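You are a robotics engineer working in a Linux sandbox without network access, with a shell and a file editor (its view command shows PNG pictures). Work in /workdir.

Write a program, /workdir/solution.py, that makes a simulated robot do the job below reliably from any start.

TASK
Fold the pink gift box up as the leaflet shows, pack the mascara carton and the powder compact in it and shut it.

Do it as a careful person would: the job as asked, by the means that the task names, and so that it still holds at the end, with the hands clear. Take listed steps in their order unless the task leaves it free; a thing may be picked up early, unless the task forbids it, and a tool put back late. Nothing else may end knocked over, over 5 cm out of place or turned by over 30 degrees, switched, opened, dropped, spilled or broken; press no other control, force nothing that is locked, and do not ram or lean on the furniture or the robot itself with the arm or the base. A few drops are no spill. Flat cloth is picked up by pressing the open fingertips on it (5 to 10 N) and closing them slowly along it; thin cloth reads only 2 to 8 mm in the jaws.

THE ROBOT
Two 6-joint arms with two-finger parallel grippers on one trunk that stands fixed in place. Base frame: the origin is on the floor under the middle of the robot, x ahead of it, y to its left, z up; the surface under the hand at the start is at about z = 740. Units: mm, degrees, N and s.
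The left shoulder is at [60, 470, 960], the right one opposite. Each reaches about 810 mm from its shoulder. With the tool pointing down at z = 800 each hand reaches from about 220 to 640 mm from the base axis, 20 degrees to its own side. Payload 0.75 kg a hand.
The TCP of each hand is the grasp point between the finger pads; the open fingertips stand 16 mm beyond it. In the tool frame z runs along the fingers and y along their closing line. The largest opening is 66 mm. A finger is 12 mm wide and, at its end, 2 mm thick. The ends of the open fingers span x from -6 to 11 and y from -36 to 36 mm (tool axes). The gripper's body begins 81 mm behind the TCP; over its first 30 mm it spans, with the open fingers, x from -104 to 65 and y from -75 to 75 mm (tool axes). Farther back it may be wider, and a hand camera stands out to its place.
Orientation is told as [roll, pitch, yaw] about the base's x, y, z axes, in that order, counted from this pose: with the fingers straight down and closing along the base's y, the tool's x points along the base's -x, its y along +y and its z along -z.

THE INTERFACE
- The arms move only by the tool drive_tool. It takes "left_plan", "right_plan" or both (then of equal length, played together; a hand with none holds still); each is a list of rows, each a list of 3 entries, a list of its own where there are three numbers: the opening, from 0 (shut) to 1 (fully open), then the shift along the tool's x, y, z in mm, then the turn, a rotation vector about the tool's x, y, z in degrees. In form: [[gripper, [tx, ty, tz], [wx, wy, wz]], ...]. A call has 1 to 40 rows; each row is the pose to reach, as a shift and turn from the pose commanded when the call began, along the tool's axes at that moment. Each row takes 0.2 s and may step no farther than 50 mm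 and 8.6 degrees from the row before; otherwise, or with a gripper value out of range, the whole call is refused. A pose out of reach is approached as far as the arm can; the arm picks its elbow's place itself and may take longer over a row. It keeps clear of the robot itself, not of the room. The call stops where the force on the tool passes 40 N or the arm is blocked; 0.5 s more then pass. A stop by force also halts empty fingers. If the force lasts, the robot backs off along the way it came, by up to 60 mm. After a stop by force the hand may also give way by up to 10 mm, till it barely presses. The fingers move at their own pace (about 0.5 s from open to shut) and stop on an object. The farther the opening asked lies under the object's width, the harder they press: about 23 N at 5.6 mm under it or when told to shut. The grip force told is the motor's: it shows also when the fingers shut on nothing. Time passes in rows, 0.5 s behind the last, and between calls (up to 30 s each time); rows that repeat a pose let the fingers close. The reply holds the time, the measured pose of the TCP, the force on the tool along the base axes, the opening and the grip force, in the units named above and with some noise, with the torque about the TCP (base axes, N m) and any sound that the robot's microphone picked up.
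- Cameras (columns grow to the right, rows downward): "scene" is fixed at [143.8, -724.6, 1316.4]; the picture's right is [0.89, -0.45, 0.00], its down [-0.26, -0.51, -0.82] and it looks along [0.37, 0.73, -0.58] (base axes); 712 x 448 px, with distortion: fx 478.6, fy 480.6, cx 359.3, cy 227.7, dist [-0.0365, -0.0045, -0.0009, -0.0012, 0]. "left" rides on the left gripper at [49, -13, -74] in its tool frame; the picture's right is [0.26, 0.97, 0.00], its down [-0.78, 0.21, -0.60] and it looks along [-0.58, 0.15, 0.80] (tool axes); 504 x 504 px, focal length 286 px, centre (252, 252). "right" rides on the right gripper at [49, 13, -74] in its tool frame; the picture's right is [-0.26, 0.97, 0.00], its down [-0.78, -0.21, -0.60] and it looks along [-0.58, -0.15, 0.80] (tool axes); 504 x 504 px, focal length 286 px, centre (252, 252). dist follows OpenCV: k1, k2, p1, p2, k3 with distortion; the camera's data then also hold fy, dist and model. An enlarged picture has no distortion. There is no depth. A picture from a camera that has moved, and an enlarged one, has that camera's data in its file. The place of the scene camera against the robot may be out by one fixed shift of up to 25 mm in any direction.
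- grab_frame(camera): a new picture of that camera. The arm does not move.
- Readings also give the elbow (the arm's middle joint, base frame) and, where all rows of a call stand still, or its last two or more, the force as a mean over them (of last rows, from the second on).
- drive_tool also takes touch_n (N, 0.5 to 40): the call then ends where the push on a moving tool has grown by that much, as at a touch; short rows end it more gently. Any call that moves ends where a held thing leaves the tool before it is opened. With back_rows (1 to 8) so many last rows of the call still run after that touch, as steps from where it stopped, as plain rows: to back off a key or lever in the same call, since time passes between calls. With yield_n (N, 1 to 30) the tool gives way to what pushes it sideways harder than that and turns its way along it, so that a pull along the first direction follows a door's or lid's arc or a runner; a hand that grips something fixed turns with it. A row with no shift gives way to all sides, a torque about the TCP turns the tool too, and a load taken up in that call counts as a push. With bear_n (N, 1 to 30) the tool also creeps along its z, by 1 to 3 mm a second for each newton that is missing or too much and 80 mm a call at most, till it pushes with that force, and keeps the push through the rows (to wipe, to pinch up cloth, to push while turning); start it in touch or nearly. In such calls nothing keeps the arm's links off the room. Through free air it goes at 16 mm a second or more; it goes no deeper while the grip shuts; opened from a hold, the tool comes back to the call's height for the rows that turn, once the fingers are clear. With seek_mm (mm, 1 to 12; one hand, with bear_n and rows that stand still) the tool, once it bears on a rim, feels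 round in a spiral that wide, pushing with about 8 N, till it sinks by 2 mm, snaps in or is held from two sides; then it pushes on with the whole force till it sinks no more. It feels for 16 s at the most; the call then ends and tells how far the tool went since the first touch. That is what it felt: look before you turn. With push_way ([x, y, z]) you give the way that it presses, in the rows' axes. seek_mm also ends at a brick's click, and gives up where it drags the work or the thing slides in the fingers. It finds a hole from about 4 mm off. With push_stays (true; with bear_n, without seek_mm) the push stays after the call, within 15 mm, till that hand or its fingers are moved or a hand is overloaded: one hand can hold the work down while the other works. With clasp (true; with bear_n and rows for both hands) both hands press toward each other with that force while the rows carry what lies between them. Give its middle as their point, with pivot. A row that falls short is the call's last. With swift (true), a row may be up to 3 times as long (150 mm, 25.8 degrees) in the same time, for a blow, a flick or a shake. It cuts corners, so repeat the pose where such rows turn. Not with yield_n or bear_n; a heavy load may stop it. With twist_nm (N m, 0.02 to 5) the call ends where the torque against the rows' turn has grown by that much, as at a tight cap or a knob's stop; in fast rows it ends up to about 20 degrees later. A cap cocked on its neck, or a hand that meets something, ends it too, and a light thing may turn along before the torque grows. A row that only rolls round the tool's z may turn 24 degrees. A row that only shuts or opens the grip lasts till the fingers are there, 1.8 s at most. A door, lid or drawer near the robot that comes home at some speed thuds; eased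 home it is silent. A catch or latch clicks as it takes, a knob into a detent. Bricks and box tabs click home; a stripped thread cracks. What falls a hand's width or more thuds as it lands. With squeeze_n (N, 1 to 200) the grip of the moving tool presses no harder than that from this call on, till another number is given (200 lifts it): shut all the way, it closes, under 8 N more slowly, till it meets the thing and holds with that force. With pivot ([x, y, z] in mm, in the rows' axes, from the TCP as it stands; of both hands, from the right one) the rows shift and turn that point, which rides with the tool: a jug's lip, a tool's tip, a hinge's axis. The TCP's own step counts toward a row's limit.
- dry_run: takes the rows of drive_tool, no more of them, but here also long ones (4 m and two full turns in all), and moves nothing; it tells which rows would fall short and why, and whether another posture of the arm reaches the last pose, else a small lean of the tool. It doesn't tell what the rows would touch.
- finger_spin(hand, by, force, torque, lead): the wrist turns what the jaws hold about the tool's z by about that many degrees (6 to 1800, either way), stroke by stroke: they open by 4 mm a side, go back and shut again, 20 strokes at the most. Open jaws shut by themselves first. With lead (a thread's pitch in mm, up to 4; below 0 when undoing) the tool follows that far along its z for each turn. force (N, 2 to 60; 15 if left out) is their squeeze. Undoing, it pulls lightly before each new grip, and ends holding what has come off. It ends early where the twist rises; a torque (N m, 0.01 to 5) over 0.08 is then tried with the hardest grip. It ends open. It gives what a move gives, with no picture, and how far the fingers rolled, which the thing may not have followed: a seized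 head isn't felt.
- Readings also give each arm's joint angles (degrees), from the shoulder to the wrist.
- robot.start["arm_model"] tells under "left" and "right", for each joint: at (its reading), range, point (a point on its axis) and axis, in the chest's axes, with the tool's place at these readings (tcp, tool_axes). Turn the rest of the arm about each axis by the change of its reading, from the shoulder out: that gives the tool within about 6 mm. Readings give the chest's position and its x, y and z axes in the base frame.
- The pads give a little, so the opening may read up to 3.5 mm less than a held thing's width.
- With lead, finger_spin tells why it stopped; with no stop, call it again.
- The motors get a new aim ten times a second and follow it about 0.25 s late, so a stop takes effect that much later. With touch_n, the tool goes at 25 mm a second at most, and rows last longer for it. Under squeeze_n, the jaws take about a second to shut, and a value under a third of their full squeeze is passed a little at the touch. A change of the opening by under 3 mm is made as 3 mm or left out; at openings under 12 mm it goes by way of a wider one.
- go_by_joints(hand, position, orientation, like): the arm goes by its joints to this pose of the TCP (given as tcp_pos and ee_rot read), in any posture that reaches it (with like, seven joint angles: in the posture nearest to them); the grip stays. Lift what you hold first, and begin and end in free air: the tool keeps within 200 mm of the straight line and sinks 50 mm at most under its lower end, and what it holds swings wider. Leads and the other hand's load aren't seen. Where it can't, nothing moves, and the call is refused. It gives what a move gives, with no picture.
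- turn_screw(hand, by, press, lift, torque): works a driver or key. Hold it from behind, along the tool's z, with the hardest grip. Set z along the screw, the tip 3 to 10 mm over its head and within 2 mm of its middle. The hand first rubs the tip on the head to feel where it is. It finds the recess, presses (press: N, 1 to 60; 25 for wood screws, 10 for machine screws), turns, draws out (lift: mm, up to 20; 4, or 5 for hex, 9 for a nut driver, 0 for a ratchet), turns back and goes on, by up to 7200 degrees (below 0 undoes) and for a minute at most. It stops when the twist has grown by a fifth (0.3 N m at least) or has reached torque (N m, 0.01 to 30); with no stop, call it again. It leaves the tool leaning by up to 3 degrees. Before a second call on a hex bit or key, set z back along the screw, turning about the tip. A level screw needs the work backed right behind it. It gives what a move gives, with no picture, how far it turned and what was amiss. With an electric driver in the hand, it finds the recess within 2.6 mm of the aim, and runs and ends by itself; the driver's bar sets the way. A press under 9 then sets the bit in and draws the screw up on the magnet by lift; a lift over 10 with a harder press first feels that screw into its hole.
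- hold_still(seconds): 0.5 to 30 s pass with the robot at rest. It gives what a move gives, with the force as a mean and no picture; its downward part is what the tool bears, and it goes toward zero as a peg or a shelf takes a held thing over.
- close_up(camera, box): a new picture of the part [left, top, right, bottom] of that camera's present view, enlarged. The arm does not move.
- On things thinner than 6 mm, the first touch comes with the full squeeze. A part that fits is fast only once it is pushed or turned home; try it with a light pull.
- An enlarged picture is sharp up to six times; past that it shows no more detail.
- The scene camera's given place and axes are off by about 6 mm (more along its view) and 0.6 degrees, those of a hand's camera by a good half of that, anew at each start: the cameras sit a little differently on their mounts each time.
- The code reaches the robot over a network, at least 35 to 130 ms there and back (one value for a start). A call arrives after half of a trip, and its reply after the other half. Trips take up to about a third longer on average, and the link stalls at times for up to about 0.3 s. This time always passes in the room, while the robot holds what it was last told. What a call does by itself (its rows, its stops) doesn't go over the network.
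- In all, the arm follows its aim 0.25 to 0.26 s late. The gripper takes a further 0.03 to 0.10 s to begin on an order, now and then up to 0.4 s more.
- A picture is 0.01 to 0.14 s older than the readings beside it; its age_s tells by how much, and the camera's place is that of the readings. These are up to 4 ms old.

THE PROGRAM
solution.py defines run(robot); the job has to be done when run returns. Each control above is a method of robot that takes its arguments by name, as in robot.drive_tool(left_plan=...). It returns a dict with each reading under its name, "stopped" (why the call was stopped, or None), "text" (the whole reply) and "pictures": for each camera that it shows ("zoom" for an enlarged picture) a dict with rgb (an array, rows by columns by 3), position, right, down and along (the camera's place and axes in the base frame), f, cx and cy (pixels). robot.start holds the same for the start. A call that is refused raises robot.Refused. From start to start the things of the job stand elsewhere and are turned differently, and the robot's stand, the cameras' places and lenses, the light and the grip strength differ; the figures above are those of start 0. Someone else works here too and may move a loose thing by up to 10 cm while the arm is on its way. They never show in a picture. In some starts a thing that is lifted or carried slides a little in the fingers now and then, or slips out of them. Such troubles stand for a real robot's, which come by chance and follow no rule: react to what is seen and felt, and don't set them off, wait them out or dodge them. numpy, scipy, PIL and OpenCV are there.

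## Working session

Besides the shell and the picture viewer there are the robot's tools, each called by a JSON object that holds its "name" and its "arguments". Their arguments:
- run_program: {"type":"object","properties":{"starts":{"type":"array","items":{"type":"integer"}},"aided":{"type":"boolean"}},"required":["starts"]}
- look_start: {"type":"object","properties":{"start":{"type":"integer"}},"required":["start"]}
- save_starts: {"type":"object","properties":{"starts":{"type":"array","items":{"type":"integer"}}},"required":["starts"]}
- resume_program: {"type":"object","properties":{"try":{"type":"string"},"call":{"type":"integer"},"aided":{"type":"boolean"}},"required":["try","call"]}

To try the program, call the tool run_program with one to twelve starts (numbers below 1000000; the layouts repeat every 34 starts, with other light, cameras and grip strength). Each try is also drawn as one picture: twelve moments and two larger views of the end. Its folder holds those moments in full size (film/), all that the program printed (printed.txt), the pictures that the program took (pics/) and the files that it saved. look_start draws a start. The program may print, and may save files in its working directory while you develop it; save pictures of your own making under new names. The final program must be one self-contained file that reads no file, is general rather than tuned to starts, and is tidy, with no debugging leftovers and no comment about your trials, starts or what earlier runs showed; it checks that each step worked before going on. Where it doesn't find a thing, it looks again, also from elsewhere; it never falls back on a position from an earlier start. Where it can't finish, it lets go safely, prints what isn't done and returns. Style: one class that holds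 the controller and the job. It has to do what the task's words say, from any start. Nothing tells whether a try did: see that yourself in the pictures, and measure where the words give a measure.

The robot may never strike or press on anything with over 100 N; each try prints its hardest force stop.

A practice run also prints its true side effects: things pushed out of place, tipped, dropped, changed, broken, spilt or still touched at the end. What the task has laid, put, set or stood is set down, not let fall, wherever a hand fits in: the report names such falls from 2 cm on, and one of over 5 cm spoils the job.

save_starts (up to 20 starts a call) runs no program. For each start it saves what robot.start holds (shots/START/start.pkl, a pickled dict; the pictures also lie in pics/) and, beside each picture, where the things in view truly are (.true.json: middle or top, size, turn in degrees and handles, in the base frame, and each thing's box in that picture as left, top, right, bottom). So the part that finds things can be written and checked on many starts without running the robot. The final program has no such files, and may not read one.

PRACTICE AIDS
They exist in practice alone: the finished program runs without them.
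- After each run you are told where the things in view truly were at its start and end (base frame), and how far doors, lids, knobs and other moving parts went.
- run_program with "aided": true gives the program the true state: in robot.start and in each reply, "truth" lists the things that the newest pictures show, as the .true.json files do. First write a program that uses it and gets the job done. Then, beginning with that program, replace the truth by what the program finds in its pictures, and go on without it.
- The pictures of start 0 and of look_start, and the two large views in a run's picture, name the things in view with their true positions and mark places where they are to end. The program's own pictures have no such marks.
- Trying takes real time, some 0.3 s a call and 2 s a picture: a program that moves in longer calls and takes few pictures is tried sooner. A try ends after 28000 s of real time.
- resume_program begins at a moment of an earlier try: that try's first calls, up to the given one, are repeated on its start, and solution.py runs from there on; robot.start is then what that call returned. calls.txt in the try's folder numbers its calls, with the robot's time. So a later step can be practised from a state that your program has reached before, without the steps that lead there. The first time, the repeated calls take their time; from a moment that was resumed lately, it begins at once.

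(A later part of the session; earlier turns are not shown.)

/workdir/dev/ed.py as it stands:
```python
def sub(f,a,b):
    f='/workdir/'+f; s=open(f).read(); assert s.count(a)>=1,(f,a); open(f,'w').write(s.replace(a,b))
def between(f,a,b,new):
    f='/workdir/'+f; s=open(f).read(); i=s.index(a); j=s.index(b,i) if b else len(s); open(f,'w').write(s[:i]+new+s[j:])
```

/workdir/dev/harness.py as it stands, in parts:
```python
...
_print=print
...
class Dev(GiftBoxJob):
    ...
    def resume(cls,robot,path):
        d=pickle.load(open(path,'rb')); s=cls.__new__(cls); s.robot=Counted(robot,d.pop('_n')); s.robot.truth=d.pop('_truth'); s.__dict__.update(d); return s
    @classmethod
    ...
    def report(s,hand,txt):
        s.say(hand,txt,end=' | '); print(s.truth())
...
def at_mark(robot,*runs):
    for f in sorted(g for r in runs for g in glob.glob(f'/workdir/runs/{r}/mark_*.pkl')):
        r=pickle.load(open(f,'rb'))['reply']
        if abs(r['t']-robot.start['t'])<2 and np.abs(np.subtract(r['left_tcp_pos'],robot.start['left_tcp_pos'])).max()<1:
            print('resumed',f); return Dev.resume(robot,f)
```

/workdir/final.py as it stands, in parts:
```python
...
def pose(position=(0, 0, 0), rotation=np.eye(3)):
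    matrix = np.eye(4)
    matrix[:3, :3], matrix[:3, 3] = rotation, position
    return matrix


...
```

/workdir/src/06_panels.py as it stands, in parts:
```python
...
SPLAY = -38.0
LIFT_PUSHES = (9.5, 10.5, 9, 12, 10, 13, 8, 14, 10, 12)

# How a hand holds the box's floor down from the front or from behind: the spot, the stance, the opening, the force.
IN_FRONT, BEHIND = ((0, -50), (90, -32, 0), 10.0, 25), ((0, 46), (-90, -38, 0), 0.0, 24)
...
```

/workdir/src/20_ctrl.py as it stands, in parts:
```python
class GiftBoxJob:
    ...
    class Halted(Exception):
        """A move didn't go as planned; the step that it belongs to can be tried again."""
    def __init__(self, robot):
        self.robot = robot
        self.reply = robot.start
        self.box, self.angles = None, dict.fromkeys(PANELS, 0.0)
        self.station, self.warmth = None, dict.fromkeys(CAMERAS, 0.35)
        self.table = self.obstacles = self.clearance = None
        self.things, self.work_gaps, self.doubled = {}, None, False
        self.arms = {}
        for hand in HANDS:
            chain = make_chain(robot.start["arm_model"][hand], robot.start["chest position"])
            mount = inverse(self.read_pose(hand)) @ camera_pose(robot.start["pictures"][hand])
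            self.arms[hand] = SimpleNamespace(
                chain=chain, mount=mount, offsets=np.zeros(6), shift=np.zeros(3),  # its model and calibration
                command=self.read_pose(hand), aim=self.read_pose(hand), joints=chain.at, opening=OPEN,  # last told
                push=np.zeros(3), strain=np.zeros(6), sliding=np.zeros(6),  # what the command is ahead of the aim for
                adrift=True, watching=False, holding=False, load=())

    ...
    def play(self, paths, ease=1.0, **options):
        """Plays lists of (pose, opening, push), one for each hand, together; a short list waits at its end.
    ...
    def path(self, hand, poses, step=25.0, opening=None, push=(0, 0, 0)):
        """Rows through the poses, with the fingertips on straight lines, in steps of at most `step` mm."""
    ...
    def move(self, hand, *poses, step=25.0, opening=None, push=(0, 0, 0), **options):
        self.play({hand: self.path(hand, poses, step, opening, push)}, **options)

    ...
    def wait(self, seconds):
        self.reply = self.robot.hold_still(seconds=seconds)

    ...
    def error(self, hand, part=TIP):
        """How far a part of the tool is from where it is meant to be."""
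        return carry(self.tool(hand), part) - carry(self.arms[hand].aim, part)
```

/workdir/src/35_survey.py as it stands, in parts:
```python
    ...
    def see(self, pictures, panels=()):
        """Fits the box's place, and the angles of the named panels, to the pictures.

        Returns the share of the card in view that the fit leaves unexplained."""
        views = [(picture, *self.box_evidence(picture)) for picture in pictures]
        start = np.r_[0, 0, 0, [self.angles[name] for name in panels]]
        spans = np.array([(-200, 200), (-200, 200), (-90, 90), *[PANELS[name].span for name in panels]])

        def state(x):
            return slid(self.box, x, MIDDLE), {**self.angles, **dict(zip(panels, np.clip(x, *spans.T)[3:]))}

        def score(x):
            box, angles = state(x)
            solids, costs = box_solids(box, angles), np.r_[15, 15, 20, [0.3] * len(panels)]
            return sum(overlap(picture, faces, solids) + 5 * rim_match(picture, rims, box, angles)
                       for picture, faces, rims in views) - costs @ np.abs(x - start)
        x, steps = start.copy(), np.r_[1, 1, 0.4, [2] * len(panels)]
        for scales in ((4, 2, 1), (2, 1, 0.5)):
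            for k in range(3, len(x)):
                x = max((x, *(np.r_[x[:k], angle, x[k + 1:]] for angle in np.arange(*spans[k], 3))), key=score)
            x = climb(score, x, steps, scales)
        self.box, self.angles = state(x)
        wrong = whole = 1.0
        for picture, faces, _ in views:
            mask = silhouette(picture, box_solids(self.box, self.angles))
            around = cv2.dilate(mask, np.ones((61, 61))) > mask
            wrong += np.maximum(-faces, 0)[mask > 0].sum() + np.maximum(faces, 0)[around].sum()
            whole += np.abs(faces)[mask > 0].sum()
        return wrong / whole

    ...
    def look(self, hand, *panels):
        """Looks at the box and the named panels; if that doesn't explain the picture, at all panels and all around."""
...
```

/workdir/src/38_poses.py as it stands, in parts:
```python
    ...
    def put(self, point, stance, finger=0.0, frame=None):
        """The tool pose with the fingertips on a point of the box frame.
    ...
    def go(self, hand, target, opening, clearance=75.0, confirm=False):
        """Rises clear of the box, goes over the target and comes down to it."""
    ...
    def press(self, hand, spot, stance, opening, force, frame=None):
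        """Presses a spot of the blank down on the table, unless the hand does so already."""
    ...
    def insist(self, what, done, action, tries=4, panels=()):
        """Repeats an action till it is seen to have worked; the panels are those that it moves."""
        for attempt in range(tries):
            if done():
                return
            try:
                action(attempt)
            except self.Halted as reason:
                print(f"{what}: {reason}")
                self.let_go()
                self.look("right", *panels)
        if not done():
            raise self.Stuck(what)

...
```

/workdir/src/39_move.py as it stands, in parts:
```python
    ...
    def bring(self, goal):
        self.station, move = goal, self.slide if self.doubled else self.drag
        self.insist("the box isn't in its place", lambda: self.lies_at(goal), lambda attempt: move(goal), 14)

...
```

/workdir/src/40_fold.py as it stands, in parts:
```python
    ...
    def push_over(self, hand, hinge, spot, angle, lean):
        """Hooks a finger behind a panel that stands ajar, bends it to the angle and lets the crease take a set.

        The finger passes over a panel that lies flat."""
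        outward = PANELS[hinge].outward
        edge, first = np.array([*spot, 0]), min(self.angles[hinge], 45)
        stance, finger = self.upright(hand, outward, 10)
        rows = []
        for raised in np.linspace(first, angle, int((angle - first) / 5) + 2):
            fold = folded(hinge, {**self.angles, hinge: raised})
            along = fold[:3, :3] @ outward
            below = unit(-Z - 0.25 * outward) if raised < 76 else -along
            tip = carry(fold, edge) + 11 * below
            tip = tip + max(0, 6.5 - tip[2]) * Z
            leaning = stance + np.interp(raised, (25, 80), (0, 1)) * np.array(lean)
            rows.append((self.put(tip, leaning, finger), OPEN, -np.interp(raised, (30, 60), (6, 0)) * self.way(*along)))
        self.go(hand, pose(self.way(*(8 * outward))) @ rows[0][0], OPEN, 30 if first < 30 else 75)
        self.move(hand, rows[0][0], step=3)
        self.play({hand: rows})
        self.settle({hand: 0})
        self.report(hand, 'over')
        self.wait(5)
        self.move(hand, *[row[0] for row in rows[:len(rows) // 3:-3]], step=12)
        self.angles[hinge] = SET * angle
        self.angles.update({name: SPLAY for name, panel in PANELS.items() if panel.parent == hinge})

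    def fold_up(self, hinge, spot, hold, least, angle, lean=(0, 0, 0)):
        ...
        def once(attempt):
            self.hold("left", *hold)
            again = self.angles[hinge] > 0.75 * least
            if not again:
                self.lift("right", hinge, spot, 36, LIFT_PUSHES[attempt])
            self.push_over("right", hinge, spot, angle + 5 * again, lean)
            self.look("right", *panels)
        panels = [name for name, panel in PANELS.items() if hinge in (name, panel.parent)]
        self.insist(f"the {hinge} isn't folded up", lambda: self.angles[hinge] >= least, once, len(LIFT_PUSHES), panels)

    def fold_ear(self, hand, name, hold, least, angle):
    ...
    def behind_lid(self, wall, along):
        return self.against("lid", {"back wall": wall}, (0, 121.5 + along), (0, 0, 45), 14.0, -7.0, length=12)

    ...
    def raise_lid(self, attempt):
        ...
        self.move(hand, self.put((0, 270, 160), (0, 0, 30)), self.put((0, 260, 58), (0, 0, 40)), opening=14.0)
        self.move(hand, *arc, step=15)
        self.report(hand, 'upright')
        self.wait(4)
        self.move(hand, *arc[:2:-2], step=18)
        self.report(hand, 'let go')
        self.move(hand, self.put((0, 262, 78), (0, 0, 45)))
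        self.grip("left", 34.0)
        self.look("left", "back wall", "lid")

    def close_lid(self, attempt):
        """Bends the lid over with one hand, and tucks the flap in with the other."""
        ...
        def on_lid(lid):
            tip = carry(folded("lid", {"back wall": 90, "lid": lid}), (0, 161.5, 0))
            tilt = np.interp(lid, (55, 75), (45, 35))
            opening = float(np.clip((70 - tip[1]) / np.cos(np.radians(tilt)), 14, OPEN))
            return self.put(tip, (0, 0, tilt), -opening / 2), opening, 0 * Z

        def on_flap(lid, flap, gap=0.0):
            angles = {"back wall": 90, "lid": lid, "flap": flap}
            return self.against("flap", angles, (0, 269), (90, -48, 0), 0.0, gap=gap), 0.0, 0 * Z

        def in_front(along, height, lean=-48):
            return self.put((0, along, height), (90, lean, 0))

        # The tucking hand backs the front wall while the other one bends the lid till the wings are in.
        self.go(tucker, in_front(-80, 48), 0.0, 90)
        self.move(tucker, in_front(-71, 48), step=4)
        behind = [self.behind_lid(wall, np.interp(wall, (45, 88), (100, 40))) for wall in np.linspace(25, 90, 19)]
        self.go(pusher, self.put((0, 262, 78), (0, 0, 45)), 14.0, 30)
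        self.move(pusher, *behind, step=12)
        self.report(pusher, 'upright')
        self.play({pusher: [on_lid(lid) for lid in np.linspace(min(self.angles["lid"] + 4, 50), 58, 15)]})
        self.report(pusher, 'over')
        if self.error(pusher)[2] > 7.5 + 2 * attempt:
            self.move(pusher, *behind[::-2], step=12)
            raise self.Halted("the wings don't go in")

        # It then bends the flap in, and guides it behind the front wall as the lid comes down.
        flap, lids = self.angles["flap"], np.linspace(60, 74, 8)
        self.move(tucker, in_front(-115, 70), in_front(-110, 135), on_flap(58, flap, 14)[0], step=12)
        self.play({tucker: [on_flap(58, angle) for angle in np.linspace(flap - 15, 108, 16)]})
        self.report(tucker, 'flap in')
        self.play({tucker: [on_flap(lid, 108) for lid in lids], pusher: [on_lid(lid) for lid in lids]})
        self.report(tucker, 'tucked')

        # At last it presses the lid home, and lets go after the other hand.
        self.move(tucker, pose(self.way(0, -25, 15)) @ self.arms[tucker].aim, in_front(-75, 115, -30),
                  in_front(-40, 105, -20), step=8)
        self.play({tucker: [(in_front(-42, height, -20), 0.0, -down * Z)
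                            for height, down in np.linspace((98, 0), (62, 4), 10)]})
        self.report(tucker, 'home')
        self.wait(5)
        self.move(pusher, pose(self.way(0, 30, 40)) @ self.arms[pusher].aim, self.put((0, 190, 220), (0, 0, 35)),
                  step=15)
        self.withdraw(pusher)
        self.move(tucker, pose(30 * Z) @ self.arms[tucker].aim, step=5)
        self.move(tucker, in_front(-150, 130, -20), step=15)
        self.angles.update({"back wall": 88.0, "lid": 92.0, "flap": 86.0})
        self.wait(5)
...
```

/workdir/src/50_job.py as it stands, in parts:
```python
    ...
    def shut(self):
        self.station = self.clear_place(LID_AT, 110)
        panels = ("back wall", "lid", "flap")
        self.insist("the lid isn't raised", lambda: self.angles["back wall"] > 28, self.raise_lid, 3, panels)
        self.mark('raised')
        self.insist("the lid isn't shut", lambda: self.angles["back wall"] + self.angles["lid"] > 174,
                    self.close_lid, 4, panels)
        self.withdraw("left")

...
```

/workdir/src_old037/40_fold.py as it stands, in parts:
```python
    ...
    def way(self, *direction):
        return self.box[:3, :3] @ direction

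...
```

```bash
cd /workdir; for d in runs/058_start* runs/065_start{105,108,113}; do echo $d; grep -A12 "== mark raised" $d/log.txt | grep -E " over | flap in | tucked | home " | head -4 | cut -c1-150; done; sed -n 1,48p runs/065_start106/log.txt | cut -c1-200
```

```text
runs/058_start75
runs/058_start76
565 r over tip -2,50,66 err -2,-1,5 F 4,5,5 w 51 | bw=90 fw=90 lid=53 wt=91 box 387,-2,181 d=-1,0,0.2 
568 l flap in tip -2,-49,98 err -2,-2,-1 F 5,-8,4 w 0 | bw=90 flap=101 fw=90 lid=57 box 388,-2,181 d=-2,0,0.2 
570 l tucked tip -4,-59,65 err -4,-3,-1 F -3,-1,3 w 0 | flap=98 lid=71 box 388,-2,181 d=-2,0,0.2 
573 l home tip -0,-45,58 err -0,-3,-4 F -2,2,3 w 0 | bw=88 flap=87 lid=93 box 387,-2,181 d=-1,0,0.2 
runs/058_start80
687 r over tip -3,51,66 err -3,-0,4 F 5,6,7 w 50 | lid=54 wt=90 box 395,2,180 d=-0,1,-0.2 
690 l flap in tip -3,-48,99 err -3,-1,1 F 6,-8,3 w 0 | flap=104 lid=57 box 395,2,180 d=-0,1,-0.2 
692 l tucked tip -1,-59,64 err -1,-3,-2 F -0,-1,3 w 0 | flap=102 lid=70 box 395,2,180 d=-0,1,-0.2 
695 l home tip 1,-45,58 err 1,-3,-4 F -1,2,3 w 0 | bw=89 flap=89 lid=92 box 394,3,180 d=1,-0,-0.2 
runs/058_start81
567 r over tip -3,51,65 err -3,-1,4 F 6,6,6 w 50 | bw=90 lid=54 box 394,3,180 d=-1,-1,-0.2 
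570 l flap in tip -2,-49,99 err -2,-2,0 F 5,-8,4 w 0 | bw=89 flap=101 lid=58 box 394,3,180 d=-1,-1,-0.2 
572 l tucked tip -1,-59,64 err -1,-3,-2 F -1,-1,2 w 0 | bw=88 flap=97 lid=74 box 394,3,180 d=-1,-1,-0.2 
575 l home tip 1,-47,57 err 1,-5,-5 F -2,1,4 w 0 | flap=87 lid=93 box 394,3,180 d=-1,-1,-0.2 
runs/058_start83
599 r over tip -4,52,66 err -4,0,4 F 3,4,6 w 51 | bw=90 fbe=90 lid=50 box 390,3,181 d=-1,-2,0.6 
602 l flap in tip -1,-50,99 err -1,-2,0 F 4,-8,4 w 0 | flap=105 lid=52 box 390,3,181 d=-1,-2,0.6 
604 l tucked tip -1,-58,65 err -1,-2,-0 F -1,-1,3 w 0 | bw=88 flap=102 lid=72 box 390,3,181 d=-1,-2,0.6 
607 l home tip 2,-46,56 err 2,-4,-6 F -1,-0,3 w 0 | flap=86 lid=94 box 390,3,181 d=-1,-2,0.6 
runs/058_start88
538 r over tip -2,51,65 err -2,-0,3 F 6,4,5 w 50 | bw=90 lid=53 box 391,5,181 d=-1,-1,0.6 
541 l flap in tip -2,-49,100 err -2,-2,1 F 6,-7,3 w 0 | bw=89 flap=101 lid=57 box 391,5,180 d=-1,-1,-0.4 
543 l tucked tip -3,-59,65 err -3,-3,-1 F -1,-2,2 w 0 | flap=98 lid=72 box 391,5,180 d=-1,-1,-0.4 
546 l home tip 1,-46,57 err 1,-4,-5 F -1,1,3 w 0 | bw=88 flap=86 lid=94 box 391,5,180 d=-1,-1,-0.4 
runs/058_start89
527 r over tip -2,51,65 err -2,-1,3 F 4,7,6 w 50 | bw=90 lid=53 box 339,3,180 d=-1,0,-0.2 
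530 l flap in tip -1,-49,99 err -1,-2,0 F 4,-7,3 w 0 | bw=89 flap=101 lid=58 box 339,3,180 d=-1,0,-0.2 
532 l tucked tip -2,-58,64 err -2,-3,-2 F -0,-0,3 w 0 | bw=88 flap=97 lid=76 box 339,3,180 d=-1,0,-0.2 
535 l home tip -0,-47,57 err -0,-5,-5 F -1,2,3 w 0 | flap=86 lid=93 box 339,3,180 d=-1,0,-0.2 
runs/058_start90
490 r over tip -4,52,66 err -4,0,5 F 4,6,5 w 51 | bw=90 fw=90 lid=51 nbe=90 box 392,3,180 d=0,-2,0.0 
493 l flap in tip -3,-50,98 err -3,-2,-1 F 7,-7,3 w 0 | bw=89 flap=104 fw=90 lid=57 box 392,3,180 d=0,-2,0.0 
495 l tucked tip -3,-58,65 err -3,-2,-1 F -0,-1,3 w 0 | bw=86 flap=97 lid=77 box 392,3,180 d=0,-2,0.0 
498 l home tip -1,-45,58 err -1,-3,-4 F -1,2,3 w 0 | bw=88 fw=97 flap=86 lid=93 box 391,3,180 d=1,-2,0.0 
runs/058_start91
609 r over tip -2,51,65 err -2,-1,3 F 4,6,5 w 51 | bw=90 fbe=90 lid=52 box 394,-3,180 d=-1,-1,-0.4 
612 l flap in tip -2,-50,99 err -2,-2,-0 F 5,-8,3 w 0 | bw=90 flap=103 lid=56 box 394,-3,180 d=-1,-1,-0.4 
614 l tucked tip -2,-59,65 err -2,-3,-1 F -1,-1,3 w 0 | bw=88 flap=97 lid=74 box 394,-3,180 d=-1,-1,-0.4 
617 l home tip 0,-45,58 err 0,-3,-4 F -2,2,3 w 0 | flap=87 lid=93 box 394,-3,180 d=-1,-1,-0.4 
runs/058_start94
runs/065_start105
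533 r over tip -2,51,64 err -2,-0,2 F 5,6,6 w 51 | bw=90 fbe=90 fw=90 lid=56 box 392,3,181 d=1,0,0.6 
536 l flap in tip -3,-49,99 err -3,-2,-0 F 5,-8,3 w 0 | bw=90 flap=100 fw=90 lid=59 box 392,3,181 d=1,0,0.6 
538 l tucked tip -4,-60,65 err -4,-4,-1 F -0,-2,4 w 0 | flap=98 lid=69 box 392,3,181 d=1,0,0.6 
541 l home tip -5,-30,100 err -5,12,38 F 5,-4,32 w 0 | bw=86 flap=93 iw=85 lid=73 wt=95 box 392,3,181 d=1,0,0.6 
runs/065_start108
585 r over tip -3,52,65 err -3,0,4 F 4,6,4 w 50 | bw=90 fbe=90 lid=52 box 395,0,180 d=-1,-2,-0.4 
588 l flap in tip -2,-50,99 err -2,-2,-0 F 5,-7,4 w 0 | flap=103 lid=55 box 395,0,180 d=-1,-2,-0.4 
590 l tucked tip -2,-58,64 err -2,-2,-2 F -1,-1,3 w 0 | bw=89 flap=101 lid=72 box 395,0,180 d=-1,-2,-0.4 
593 l home tip 1,-45,56 err 1,-3,-6 F -1,1,3 w 0 | bw=88 flap=86 lid=94 box 395,0,180 d=-1,-2,-0.4 
runs/065_start113
513 r over tip -2,50,66 err -2,-1,4 F 4,5,5 w 50 | bw=90 fbe=90 lid=53 box 383,-1,180 d=-1,-0,-0.6 
516 l flap in tip -1,-50,99 err -1,-3,0 F 4,-9,3 w 0 | bw=90 flap=102 lid=57 box 383,-1,180 d=-1,-0,-0.6 
518 l tucked tip -2,-59,64 err -2,-3,-1 F -2,-2,2 w 0 | bw=88 flap=99 lid=75 box 383,-1,180 d=-1,-0,-0.6 
521 l home tip 1,-46,57 err 1,-4,-5 F -1,2,3 w 0 | flap=86 lid=94 box 382,0,180 d=-0,-1,-0.6 
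calibrated 11 0.3324082725815528
off [7.2 4.5] 0.5 [array([-0.7,  0.2, -0. ,  0.4, -0.6, -1.7]), array([-0.4, -0.1, -0. ,  2.5, -2.8, -0.3])]
31 mascara l score 0.08 [635. 168.] d [43.4 13.4] -84 z 749.0 tilt 0
31 mascara l score 0.00 [   0. -720.] d [-591.2 -874.5] 25 z 749.0 tilt 0
31 mascara l score 0.00 [   0. -720.] d [-591.2 -874.5] 25 z 749.0 tilt 0
31 mascara l score 0.71 [590. 156.] d [-1.4  1.7] 2 z 749.0 tilt 0
31 powder  l score 0.89 [374. 138.] d [-2.7 -2. ] 87 z 749.0 tilt 0
== mark mapped call 31 t 45.7 real 38
33 powder  l score 0.90 [374. 138.] d [-2.7 -1. ] 87 z 749.0 tilt 0
36 powder  l score 0.83 [374. 139.] d [-2.7 -0.5] 87 z 749.0 tilt 0
near powder compact 0.83 [0.  0.5] 0 (120, -12, 0)
48 powder  l score 0.89 [329. 210.] d [-3.2 -2. ] -63 z 749.0 tilt 0
drag {'l': (0, -95), 'r': (0, 215)} 431,-113,168 > 397,-80,180
68 see r   |  box 395,-89,176 d=0,-2,-0.8 
drag {'l': (0, -95), 'r': (0, 215)} 402,-86,177 > 397,-80,180
87 see r   |  box 390,-84,179 d=1,-0,-0.6 
calibrated 12 0.40219353901376903
off [6.9 3.7] 0.4 [array([-0.7,  0.2, -0.1,  0.5, -0.5, -1.7]), array([-0.4, -0.2,  0. ,  2.5, -2.7, -0.3])]
117 mascara l score 0.44 [587. 155.] d [-4.4  1. ] 4 z 749.0 tilt 0
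117 mascara l score 0.00 [   0. -720.] d [-590.9 -873.7] 25 z 749.0 tilt 0
117 mascara l score 0.00 [   0. -720.] d [-590.9 -873.7] 25 z 749.0 tilt 0
117 mascara l score 0.87 [589. 155.] d [-1.5  1.7] 0 z 749.0 tilt 0
117 powder  l score 0.00 [329. 210.] d [-2.9 -1.2] -63 z 749.0 tilt 0
117 powder  l score 0.00 [   0. -720.] d [-331.9 -930.7] -63 z 749.0 tilt 0
117 powder  l score 0.00 [   0. -720.] d [-331.9 -930.7] -63 z 749.0 tilt 0
117 powder  l score 0.00 [596.  84.] d [ 264.1 -126.7] -63 z 749.0 tilt 0
117 powder  l score 0.78 [329. 208.] d [-2.9 -2.7] -63 z 749.0 tilt 0
== mark lay_out call 117 t 186.2 real 168
    edge 5 -0.5 [ 0.6  1.7 -0.7]
    full [ 1.6  2.6 -0.6]
    top [13.4 -5.4 -8.4]
129 r lifted tip -114,51,50 err -0,1,2 F 14,10,0 w 66 | fs=3 box 387,-84,177 d=3,0,-2.4 
137 r over tip -9,52,24 err 1,2,-2 F -2,-2,2 w 66 |  box 387,-83,177 d=3,-1,-2.4 
144 see r fs~36 ffe~-1 fbe~29  |  box 387,-83,177 d=-1,-1,-0.8 
    edge 5 -0.5 [-0.1  0.6 -0.8]
    full [ 0.4  1.1 -0.4]
    top [ 2.3  2.2 -2.4]
152 r lifted tip -114,50,48 err -0,-0,0 F 12,10,0 w 66 | fs=17 box 385,-84,176 d=0,0,-1.8 
160 r over tip -11,49,28 err -2,-1,2 F -11,-4,12 w 66 | fbe=-41 ffe=-41 fs=151 box 384,-84,176 d=1,0,-1.8 
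167 see r fs~95 ffe~-39 fbe~-39  | fbe=-40 ffe=-40 fs=93 box 384,-84,176 d=0,-0,-0.2 
drag {'l': (0, -95), 'r': (0, 215)} 391,-81,176 > 397,-80,180
187 see r   |  box 387,-82,178 d=1,-0,-0.4 
    edge 5 -3.1 [ 0.1  1.2 -4.2]
    full [-0.3  1.4 -4.5]
    top [-0.9  2.1 -2.4]
200 r lifted tip 115,49,48 err 1,-1,-0 F -4,-7,-4 w 66 | ns=15 box 388,-81,179 d=-0,-1,0.6 
208 r over tip 11,49,29 err 2,-1,4 F 4,-8,15 w 66 | nbe=-37 nfe=-37 ns=150 box 389,-80,179 d=-1,-2,0.6 
215 see r ns~92 nfe~110 nbe~-35  | nbe=-33 nfe=-33 ns=92 box 389,-80,179 d=-0,-1,-0.6 
```

```bash
cd /workdir; cat dev/ed.py; cp -r src src_old065; python3 - <<'E'
import sys; sys.path.insert(0,'dev')
from ed import *
import re
def rep(f,a,b):
    s=open(f).read(); assert s.count(a)==1,(f,a,s.count(a)); open(f,'w').write(s.replace(a,b))
f='src/40_fold.py'
s=open(f).read()
i=s.index("        # It then bends the flap in, and guides"); j=s.index("        self.report(tucker, 'home')")
s=s[:i]+'''        # It then bends the flap in and guides it behind the front wall, till the lid gives way to a light push.
        flap, lids = self.angles["flap"], np.linspace(60, 74, 8)
        self.move(tucker, in_front(-115, 70), step=12)
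        for bend in FLAP_BENDS:
            self.move(tucker, in_front(-110, 135), on_flap(58, flap, 14)[0], step=12)
            self.play({tucker: [on_flap(58, angle) for angle in np.linspace(flap - 15, bend, 18)]})
            self.report(tucker, 'flap in')
            self.play({tucker: [on_flap(lid, bend) for lid in lids], pusher: [on_lid(lid) for lid in lids]})
            self.report(tucker, 'tucked')
            self.move(tucker, pose(self.way(0, -25, 15)) @ self.arms[tucker].aim, in_front(-75, 118, -30),
                      in_front(-40, 108, -20), step=8)
            self.move(tucker, in_front(-42, 82, -20), step=4)
            self.report(tucker, 'tried')
            if self.error(tucker)[2] < 7:
                break
            self.move(tucker, in_front(-42, 130, -20), step=8)
            self.play({pusher: [on_lid(lid) for lid in np.linspace(74, 52, 8)]})
            self.report(pusher, 'back')
        else:
            raise self.Halted("the flap doesn't go in")

        # At last it presses the lid home, and lets go after the other hand.
        self.play({tucker: [(in_front(-42, height, -20), 0.0, -down * Z)
                            for height, down in np.linspace((80, 1), (62, 4), 6)]})
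'''+s[j:]
open(f,'w').write(s)
rep('src/06_panels.py',"LIFT_PUSHES = (9.5, 10.5, 9, 12, 10, 13, 8, 14, 10, 12)\n","LIFT_PUSHES = (9.5, 10.5, 9, 12, 10, 13, 8, 14, 10, 12)\nFLAP_BENDS = (120, 126, 132)\n")
E
cat > solution.py <<'E'
import sys; sys.path.insert(0,'/workdir/dev')
import harness
from harness import *
def run(robot):
    harness.FLAP_BENDS=(106,120,126)
    j=at_mark(robot,'065_start105'); j.close_lid(0)
    harness._print(open('log.txt').read())
E
```

```text
def sub(f,a,b):
    f='/workdir/'+f; s=open(f).read(); assert s.count(a)>=1,(f,a); open(f,'w').write(s.replace(a,b))
def between(f,a,b,new):
    f='/workdir/'+f; s=open(f).read(); i=s.index(a); j=s.index(b,i) if b else len(s); open(f,'w').write(s[:i]+new+s[j:])
```

{"name": "resume_program", "arguments": {"try": "065_start105", "call": 526, "aided": true}}

```text
start 105: the program ran to its end; ended at 1123 s after 28 calls; force stops 0; side effects: none; picture: runs/066_start105/film.png
truly, at the start (base frame, mm): pink gift box middle [337.0, -25.0, 741.0], turned 164.0 degrees; mascara carton middle [485.0, 187.0, 749.0], turned 153.0 degrees; pink gift box inside top [336.0, -27.0, 743.0], turned 164.0 degrees; powder compact middle [296.0, 222.0, 749.0], turned 142.0 degrees; pink square bead middle [406.0, 360.0, 752.0], turned -90.0 degrees; pink gift box back wall middle [311.0, -116.0, 741.0], turned to -0.0 degrees (shut 90.0, open 0.0); yellow square bead middle [356.0, 360.0, 752.0], turned -90.0 degrees; charm ring middle [406.0, 410.0, 762.0], turned -90.0 degrees; pink gift box right side middle [231.0, 4.0, 741.0], turned to -0.0 degrees (shut 90.0, open 0.0); pink gift box right back ear middle [207.0, -85.0, 741.0], turned to 0.0 degrees (shut 90.0, open 0.0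); white round bead middle [356.0, 410.0, 753.0], turned -90.0 degrees; pink gift box lid middle [287.0, -202.0, 741.0], turned to -0.0 degrees (shut 90.0, open 0.0); pink gift box front wall middle [362.0, 66.0, 741.0], turned to -0.0 degrees (shut 90.0, open 0.0); pink gift box right lid wing middle [193.0, -179.0, 741.0], turned to 0.0 degrees (shut 90.0, open 0.0); pink gift box left side middle [442.0, -55.0, 741.0], turned to -0.0 degrees (shut 90.0, open 0.0); pink gift box right front ear middle [256.0, 93.0, 741.0], turned to -0.0 degrees (shut 90.0, open 0.0)
truly, at the end (base frame, mm): pink gift box middle [391.0, 4.0, 741.0], turned -179.0 degrees; pink gift box inside top [392.0, 2.0, 743.0], turned -179.0 degrees; pink gift box wall top middle [390.0, 67.0, 797.0], turned to 89.6 degrees (shut 90.0, open 0.0); pink gift box lid middle [392.0, -3.0, 794.0], turned to 94.2 degrees (shut 90.0, open 0.0); pink gift box front wall middle [390.0, 71.0, 769.0], turned to 89.5 degrees (shut 90.0, open 0.0); pink gift box inner wall middle [390.0, 64.0, 769.0], turned to 89.7 degrees (shut 90.0, open 0.0); pink gift box lid flap middle [390.0, 59.0, 769.0], turned to 85.6 degrees (shut 90.0, open 0.0); pink gift box left lid wing middle [467.0, 0.0, 774.0], turned to 94.8 degrees (shut 90.0, open 0.0); pink gift box right lid wing middle [317.0, -2.0, 774.0], turned to 96.4 degrees (shut 90.0, open 0.0); pink gift box left side middle [472.0, 5.0, 769.0], turned to 91.2 degrees (shut 90.0, open 0.0); pink gift box right side middle [311.0, 2.0, 769.0], turned to 91.3 degrees (shut 90.0, open 0.0); pink gift box back wall middle [393.0, -64.0, 769.0], turned to 87.9 degrees (shut 90.0, open 0.0); teal bottle cap middle [281.0, -515.0, 758.0], turned -90.0 degrees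; purple bottle cap middle [346.0, -515.0, 758.0], turned -90.0 degrees; pink bottle cap middle [411.0, -515.0, 758.0], turned -90.0 degrees; pink square bead middle [406.0, 360.0, 752.0], turned -90.0 degrees
truly, parts that move: pink gift box back wall turns from 90 (shut) to 0 (open) degrees: -0 at the start, -0.8 to 90.5 on the way, 87.9 at the end; pink gift box right side turns from 90 (shut) to 0 (open) degrees: -0 at the start, -0 to 157.9 on the way, 91.3 at the end; pink gift box right back ear turns from 90 (shut) to 0 (open) degrees: 0 at the start, -68.4 to 152.1 on the way, 89.5 at the end; pink gift box lid turns from 90 (shut) to 0 (open) degrees: -0 at the start, -0.1 to 94.2 on the way, 94.2 at the end; pink gift box front wall turns from 90 (shut) to 0 (open) degrees: -0 at the start, -0 to 90.4 on the way, 89.5 at the end; pink gift box right lid wing turns from 90 (shut) to 0 (open) degrees: 0 at the start, 0 to 163.4 on the way, 96.4 at the end; pink gift box left side turns from 90 (shut) to 0 (open) degrees: -0 at the start, -0 to 158.5 on the way, 91.2 at the end; pink gift box right front ear turns from 90 (shut) to 0 (open) degrees: -0 at the start, -68.5 to 148.7 on the way, 89.6 at the end
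resumed /workdir/runs/065_start105/mark_raised.pkl
531 r upright tip -0,76,90 err -0,2,-1 F 6,5,3 w 14 | bw=89 lid=3 box 392,2,181 d=1,1,0.6 
533 r over tip -3,51,63 err -3,-0,2 F 5,6,5 w 51 | bw=90 fbe=90 fw=90 lid=56 box 392,3,181 d=1,0,0.6 
537 l flap in tip -2,-50,99 err -2,-2,0 F 6,-9,4 w 0 | bw=90 flap=98 fw=90 lid=59 box 392,3,181 d=1,0,0.6 
539 l tucked tip -3,-59,65 err -3,-2,-1 F -1,0,3 w 0 | flap=99 lid=71 box 392,3,181 d=1,0,0.6 
542 l tried tip 0,-41,85 err 0,1,3 F -1,3,4 w 0 | flap=97 lid=79 box 392,4,181 d=1,-1,0.6 
544 l home tip 1,-44,58 err 1,-2,-4 F -0,-0,3 w 0 | flap=87 lid=93 box 392,4,181 d=1,-1,0.6 
554 see l lid~92 bw~87  | bw=88 flap=86 lid=94 box 391,4,181 d=1,-1,0.6
```

```bash
cd /workdir; sed -i 's/(106,120,126)/(101,120,126)/' solution.py
```

```text
(no output)
```

{"name": "resume_program", "arguments": {"try": "065_start105", "call": 526, "aided": true}}

```text
start 105: the program ran to its end; ended at 1122 s after 28 calls; force stops 0; side effects: none; picture: runs/067_start105/film.png
truly, at the start (base frame, mm): pink gift box middle [337.0, -25.0, 741.0], turned 164.0 degrees; mascara carton middle [485.0, 187.0, 749.0], turned 153.0 degrees; pink gift box inside top [336.0, -27.0, 743.0], turned 164.0 degrees; powder compact middle [296.0, 222.0, 749.0], turned 142.0 degrees; pink square bead middle [406.0, 360.0, 752.0], turned -90.0 degrees; pink gift box back wall middle [311.0, -116.0, 741.0], turned to -0.0 degrees (shut 90.0, open 0.0); yellow square bead middle [356.0, 360.0, 752.0], turned -90.0 degrees; charm ring middle [406.0, 410.0, 762.0], turned -90.0 degrees; pink gift box right side middle [231.0, 4.0, 741.0], turned to -0.0 degrees (shut 90.0, open 0.0); pink gift box right back ear middle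 [207.0, -85.0, 741.0], turned to 0.0 degrees (shut 90.0, open 0.0); white round bead middle [356.0, 410.0, 753.0], turned -90.0 degrees; pink gift box lid middle [287.0, -202.0, 741.0], turned to -0.0 degrees (shut 90.0, open 0.0); pink gift box front wall middle [362.0, 66.0, 741.0], turned to -0.0 degrees (shut 90.0, open 0.0); pink gift box right lid wing middle [193.0, -179.0, 741.0], turned to 0.0 degrees (shut 90.0, open 0.0); pink gift box left side middle [442.0, -55.0, 741.0], turned to -0.0 degrees (shut 90.0, open 0.0); pink gift box right front ear middle [256.0, 93.0, 741.0], turned to -0.0 degrees (shut 90.0, open 0.0)
truly, at the end (base frame, mm): pink gift box middle [392.0, 4.0, 741.0], turned -179.0 degrees; mascara carton middle [394.0, -23.0, 752.0], turned -90.0 degrees; pink gift box inside top [392.0, 2.0, 743.0], turned -179.0 degrees; powder compact middle [391.0, 26.0, 752.0], turned 81.0 degrees; pink gift box lid flap middle [394.0, -62.0, 922.0], turned to 25.6 degrees (shut 90.0, open 0.0); pink gift box wall top middle [391.0, 67.0, 797.0], turned to 89.6 degrees (shut 90.0, open 0.0); pink gift box left lid wing middle [469.0, -65.0, 843.0], turned to 94.8 degrees (shut 90.0, open 0.0); pink gift box right lid wing middle [319.0, -68.0, 843.0], turned to 96.4 degrees (shut 90.0, open 0.0); pink gift box lid middle [394.0, -87.0, 844.0], turned to 51.7 degrees (shut 90.0, open 0.0); pink gift box front wall middle [391.0, 70.0, 769.0], turned to 89.5 degrees (shut 90.0, open 0.0); pink gift box inner wall middle [391.0, 63.0, 769.0], turned to 89.7 degrees (shut 90.0, open 0.0); pink gift box left side middle [473.0, 5.0, 769.0], turned to 91.2 degrees (shut 90.0, open 0.0); pink gift box right side middle [312.0, 2.0, 769.0], turned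 to 91.3 degrees (shut 90.0, open 0.0); pink gift box left back ear middle [445.0, -59.0, 768.0], turned to 89.1 degrees (shut 90.0, open 0.0); pink gift box right back ear middle [342.0, -61.0, 768.0], turned to 89.2 degrees (shut 90.0, open 0.0); pink gift box back wall middle [394.0, -81.0, 762.0], turned to 49.2 degrees (shut 90.0, open 0.0)
truly, parts that move: pink gift box back wall turns from 90 (shut) to 0 (open) degrees: -0 at the start, -0 to 90.5 on the way, 49.2 at the end; pink gift box right side turns from 90 (shut) to 0 (open) degrees: -0 at the start, -0 to 91.3 on the way, 91.3 at the end; pink gift box right back ear turns from 90 (shut) to 0 (open) degrees: 0 at the start, 0 to 90.1 on the way, 89.2 at the end; pink gift box lid turns from 90 (shut) to 0 (open) degrees: -0 at the start, -0 to 88.5 on the way, 51.7 at the end; pink gift box front wall turns from 90 (shut) to 0 (open) degrees: -0 at the start, -0 to 90.4 on the way, 89.5 at the end; pink gift box right lid wing turns from 90 (shut) to 0 (open) degrees: 0 at the start, 0 to 96.5 on the way, 96.4 at the end; pink gift box left side turns from 90 (shut) to 0 (open) degrees: -0 at the start, -0 to 91.3 on the way, 91.2 at the end; pink gift box right front ear turns from 90 (shut) to 0 (open) degrees: -0 at the start, -0 to -0 on the way, -0 at the end
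resumed /workdir/runs/065_start105/mark_raised.pkl
531 r upright tip -1,77,90 err -1,3,-2 F 5,6,4 w 14 | bw=89 lid=3 box 392,2,181 d=1,1,0.6 
533 r over tip -2,51,64 err -2,-0,2 F 6,7,6 w 51 | bw=90 fbe=90 fw=90 lid=56 box 392,3,181 d=1,0,0.6 
537 l flap in tip -1,-52,100 err -1,-2,0 F 6,-8,3 w 0 | flap=94 fw=90 lid=58 box 392,3,181 d=1,0,0.6 
539 l tucked tip -3,-61,66 err -3,-3,-0 F -1,-3,5 w 0 | flap=97 lid=67 box 393,3,181 d=0,0,0.6 
542 l tried tip -1,-41,85 err -1,1,3 F -3,2,4 w 0 | flap=64 lid=78 box 392,4,181 d=1,-1,0.6 
544 l home tip -1,-43,65 err -1,-1,3 F 2,-2,9 w 0 | flap=12 lid=88 box 392,4,181 d=1,-1,0.6 
554 see l lid~2 bw~78 q0.04 | bw=49 fbe=89 flap=26 lid=52 box 392,4,181 d=2,-1,0.0
```

```bash
cd /workdir; python3 - <<'E'
import sys; sys.path.insert(0,'dev')
from ed import *
f='src/40_fold.py'
between(f,"        # The tucking hand backs the front wall","        self.wait(5)\n        self.move(pusher, pose(self.way(0, 30, 40))",'''        def press(height, force):
            self.move(tucker, in_front(-42, height, -20), step=4, push=-force * Z)
            self.report(tucker, 'pressed')
            return self.error(tucker)[2]

        # The tucking hand backs the front wall while the other one bends the lid till the wings are in.
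        if attempt and self.angles["back wall"] + self.angles["lid"] < 135:
            self.bring(self.station)
        self.go(tucker, in_front(-80, 48), 0.0, 90)
        self.move(tucker, in_front(-71, 48), step=4)
        self.angles["lid"] = min(self.angles["lid"], 45)
        behind = [self.behind_lid(wall, np.interp(wall, (45, 88), (100, 40))) for wall in np.linspace(25, 90, 19)]
        self.go(pusher, self.put((0, 262, 78), (0, 0, 45)), 14.0, 30)
        self.move(pusher, *behind, step=12)
        self.report(pusher, 'upright')
        self.play({pusher: [on_lid(lid) for lid in np.linspace(self.angles["lid"] + 4, 58, 15)]})
        self.report(pusher, 'over')
        self.spans["lid"] = (30, 95)
        if self.error(pusher)[2] > 7.5 + 2 * attempt:
            self.move(pusher, *behind[::-2], step=12)
            raise self.Halted("the wings don't go in")

        # It then bends the flap in, guides it behind the front wall, and presses the lid, which goes home only so.
        self.move(tucker, in_front(-115, 70), step=12)
        for bend in FLAP_BENDS:
            flap, lids = self.angles["flap"], np.linspace(60, 74, 8)
            self.move(tucker, in_front(-110, 140), on_flap(58, flap, 14)[0], step=12)
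            self.play({tucker: [on_flap(58, angle) for angle in np.linspace(flap - 15, bend, 20)]})
            self.report(tucker, 'flap in')
            self.play({tucker: [on_flap(lid, bend) for lid in lids], pusher: [on_lid(lid) for lid in lids]})
            self.report(tucker, 'tucked')
            self.move(tucker, pose(self.way(0, -25, 15)) @ self.arms[tucker].aim, in_front(-75, 118, -30),
                      in_front(-40, 108, -20), step=8)
            if press(82, 0) < 7 and press(62, 4) < 0:
                break
            self.move(tucker, in_front(-42, 150, -20), step=8)
            self.play({pusher: [on_lid(lid) for lid in np.linspace(74, 54, 8)]})
            self.report(pusher, 'back')
            self.angles["flap"] = 30.0

        # It lets go after the other hand.
''')
sub('src/20_ctrl.py',"        self.station, self.warmth = None,","        self.spans = {name: (panel.span[0], 0) for name, panel in PANELS.items()}  # the angles they may be at by now\n        self.station, self.warmth = None,")
sub('src/35_survey.py',"*[PANELS[name].span for name in panels]])","*[self.spans[name] for name in panels]])")
sub('src/35_survey.py',"""        start = np.r_[0, 0, 0, [self.angles[name] for name in panels]]
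        spans = np.array([(-200, 200), (-200, 200), (-90, 90), *[self.spans[name] for name in panels]])
""","""        spans = np.array([(-200, 200), (-200, 200), (-90, 90), *[self.spans[name] for name in panels]])
        start = np.clip(np.r_[0, 0, 0, [self.angles[name] for name in panels]], *spans.T)
""")
sub('src/38_poses.py',"""that it moves.\"\"\"
""","""that it moves.\"\"\"
        self.spans.update({name: PANELS[name].span for name in panels})
""")
sub(f,"""            self.look("right", *panels)
        panels = [name for name, panel in PANELS.items() if hinge in (name, panel.parent)]
        self.insist(f"the {hinge} isn't folded up", lambda: self.angles[hinge] >= least, once, len(LIFT_PUSHES), panels)
""","""            self.look("right", *[name for name, panel in PANELS.items() if hinge in (name, panel.parent)])
        self.insist(f"the {hinge} isn't folded up", lambda: self.angles[hinge] >= least, once, len(LIFT_PUSHES),
                    [hinge])
""")
sub('src/50_job.py',"""        panels = ("back wall", "lid", "flap")
        self.insist("the lid isn't raised", lambda: self.angles["back wall"] > 28, self.raise_lid, 3, panels)
""","""        self.insist("the lid isn't raised", lambda: self.angles["back wall"] > 28, self.raise_lid, 3, ["back wall"])
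""")
sub('src/50_job.py',"self.close_lid, 4, panels)","self.close_lid, 4, [\"back wall\", \"lid\"])")
sub(f,'''self.look("left", "back wall", "lid")''','''self.look("left", "back wall")''')
sub('dev/harness.py',"s.__dict__.update(d); return s","s.spans={k:p.span for k,p in PANELS.items()}; s.__dict__.update(d); return s")
E
cat > solution.py <<'E'
import sys; sys.path.insert(0,'/workdir/dev')
import harness
from harness import *
def run(robot):
    harness.FLAP_BENDS=(101,120,126)
    j=at_mark(robot,'065_start105'); j.close_lid(0)
    harness._print(open('log.txt').read())
E
```

```text
(no output)
```

{"name": "resume_program", "arguments": {"try": "065_start105", "call": 526, "aided": true}}

```text
start 105: the program ran to its end; ended at 1146 s after 41 calls; force stops 0; side effects: none; picture: runs/068_start105/film.png
truly, at the start (base frame, mm): pink gift box middle [337.0, -25.0, 741.0], turned 164.0 degrees; mascara carton middle [485.0, 187.0, 749.0], turned 153.0 degrees; pink gift box inside top [336.0, -27.0, 743.0], turned 164.0 degrees; powder compact middle [296.0, 222.0, 749.0], turned 142.0 degrees; pink square bead middle [406.0, 360.0, 752.0], turned -90.0 degrees; pink gift box back wall middle [311.0, -116.0, 741.0], turned to -0.0 degrees (shut 90.0, open 0.0); yellow square bead middle [356.0, 360.0, 752.0], turned -90.0 degrees; charm ring middle [406.0, 410.0, 762.0], turned -90.0 degrees; pink gift box right side middle [231.0, 4.0, 741.0], turned to -0.0 degrees (shut 90.0, open 0.0); pink gift box right back ear middle [207.0, -85.0, 741.0], turned to 0.0 degrees (shut 90.0, open 0.0); white round bead middle [356.0, 410.0, 753.0], turned -90.0 degrees; pink gift box lid middle [287.0, -202.0, 741.0], turned to -0.0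 degrees (shut 90.0, open 0.0); pink gift box front wall middle [362.0, 66.0, 741.0], turned to -0.0 degrees (shut 90.0, open 0.0); pink gift box right lid wing middle [193.0, -179.0, 741.0], turned to 0.0 degrees (shut 90.0, open 0.0); pink gift box left side middle [442.0, -55.0, 741.0], turned to -0.0 degrees (shut 90.0, open 0.0); pink gift box right front ear middle [256.0, 93.0, 741.0], turned to -0.0 degrees (shut 90.0, open 0.0)
truly, at the end (base frame, mm): pink gift box middle [394.0, 4.0, 741.0], turned -180.0 degrees; pink gift box inside top [394.0, 2.0, 743.0], turned -180.0 degrees; pink gift box wall top middle [393.0, 67.0, 797.0], turned to 89.6 degrees (shut 90.0, open 0.0); pink gift box lid middle [394.0, -3.0, 794.0], turned to 94.2 degrees (shut 90.0, open 0.0); pink gift box front wall middle [393.0, 71.0, 769.0], turned to 89.5 degrees (shut 90.0, open 0.0); pink gift box inner wall middle [393.0, 63.0, 769.0], turned to 89.7 degrees (shut 90.0, open 0.0); pink gift box lid flap middle [393.0, 59.0, 769.0], turned to 85.6 degrees (shut 90.0, open 0.0); pink gift box right lid wing middle [319.0, -1.0, 774.0], turned to 95.4 degrees (shut 90.0, open 0.0); pink gift box left lid wing middle [469.0, -1.0, 774.0], turned to 93.7 degrees (shut 90.0, open 0.0); pink gift box right side middle [313.0, 4.0, 769.0], turned to 91.3 degrees (shut 90.0, open 0.0); pink gift box left side middle [474.0, 4.0, 769.0], turned to 91.2 degrees (shut 90.0, open 0.0); pink gift box back wall middle [394.0, -64.0, 769.0], turned to 87.8 degrees (shut 90.0, open 0.0); teal bottle cap middle [281.0, -515.0, 758.0], turned -90.0 degrees; purple bottle cap middle [346.0, -515.0, 758.0], turned -90.0 degrees; pink bottle cap middle [411.0, -515.0, 758.0], turned -90.0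 degrees; pink square bead middle [406.0, 360.0, 752.0], turned -90.0 degrees
truly, parts that move: pink gift box back wall turns from 90 (shut) to 0 (open) degrees: -0 at the start, -0 to 90.5 on the way, 87.8 at the end; pink gift box right side turns from 90 (shut) to 0 (open) degrees: -0 at the start, -0 to 91.3 on the way, 91.3 at the end; pink gift box right back ear turns from 90 (shut) to 0 (open) degrees: 0 at the start, 0 to 90.1 on the way, 89.5 at the end; pink gift box lid turns from 90 (shut) to 0 (open) degrees: -0 at the start, -0 to 94.2 on the way, 94.2 at the end; pink gift box front wall turns from 90 (shut) to 0 (open) degrees: -0 at the start, -0 to 90.4 on the way, 89.5 at the end; pink gift box right lid wing turns from 90 (shut) to 0 (open) degrees: 0 at the start, 0 to 96.5 on the way, 95.4 at the end; pink gift box left side turns from 90 (shut) to 0 (open) degrees: -0 at the start, -0 to 91.3 on the way, 91.2 at the end; pink gift box right front ear turns from 90 (shut) to 0 (open) degrees: -0 at the start, -0 to -0 on the way, -0 at the end
resumed /workdir/runs/065_start105/mark_raised.pkl
531 r upright tip -1,77,90 err -1,3,-2 F 5,6,4 w 14 | bw=89 lid=4 box 392,2,181 d=1,1,0.6 
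533 r over tip -3,51,64 err -3,-0,2 F 6,7,6 w 51 | bw=90 fbe=90 fw=90 lid=56 box 392,3,181 d=1,0,0.6 
537 l flap in tip -1,-51,100 err -1,-2,-0 F 7,-8,3 w 0 | flap=96 fw=90 lid=58 box 392,3,181 d=1,0,0.6 
539 l tucked tip -3,-61,66 err -3,-3,-0 F -1,-3,5 w 0 | flap=97 lid=67 box 392,3,181 d=1,0,0.6 
542 l pressed tip -1,-41,84 err -1,1,2 F -2,1,4 w 0 | flap=64 lid=78 box 392,4,181 d=1,-1,0.6 
544 l pressed tip -0,-43,63 err -0,-1,1 F 1,-2,9 w 0 | bw=88 flap=3 lid=90 box 392,4,181 d=1,-1,0.6 
547 r back tip -0,54,61 err -0,2,-2 F -6,-6,-4 w 50 | bw=84 flap=25 lid=65 box 392,5,181 d=1,-2,0.6 
550 l flap in tip -3,-46,98 err -3,-3,0 F 6,-11,4 w 0 | flap=95 box 394,3,180 d=-1,0,-0.4 
552 l tucked tip -4,-55,63 err -4,-3,-2 F -2,-2,3 w 0 | bw=86 flap=96 lid=78 nw=96 box 394,2,180 d=-1,1,-0.4 
555 l pressed tip -0,-41,84 err -0,1,2 F -1,1,5 w 0 | flap=94 lid=82 box 394,4,180 d=-1,-1,-0.4 
557 l pressed tip 0,-44,57 err 0,-2,-5 F -1,1,4 w 0 | bw=88 flap=86 lid=94 box 394,4,180 d=-1,-1,-0.4 
567 see l lid~92 bw~87  | fw=94 box 394,4,180 d=0,-0,1.0
```

```bash
cd /workdir; sed -i 's/press(62, 4) < 0:/press(62, 4) < -2:/' src/40_fold.py; cat > solution.py <<'E'
import sys; sys.path.insert(0,'/workdir/dev')
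import harness
from harness import *
def run(robot):
    j=at_mark(robot,'065_start105'); real=j.close_lid
    def cl(a):
        harness.FLAP_BENDS=(101,) if a==0 else (120,126,132)
        real(a)
    j.close_lid=cl; j.mark=lambda n:None
    j.shut()
    harness._print(open('log.txt').read())
E
```

```text
(no output)
```

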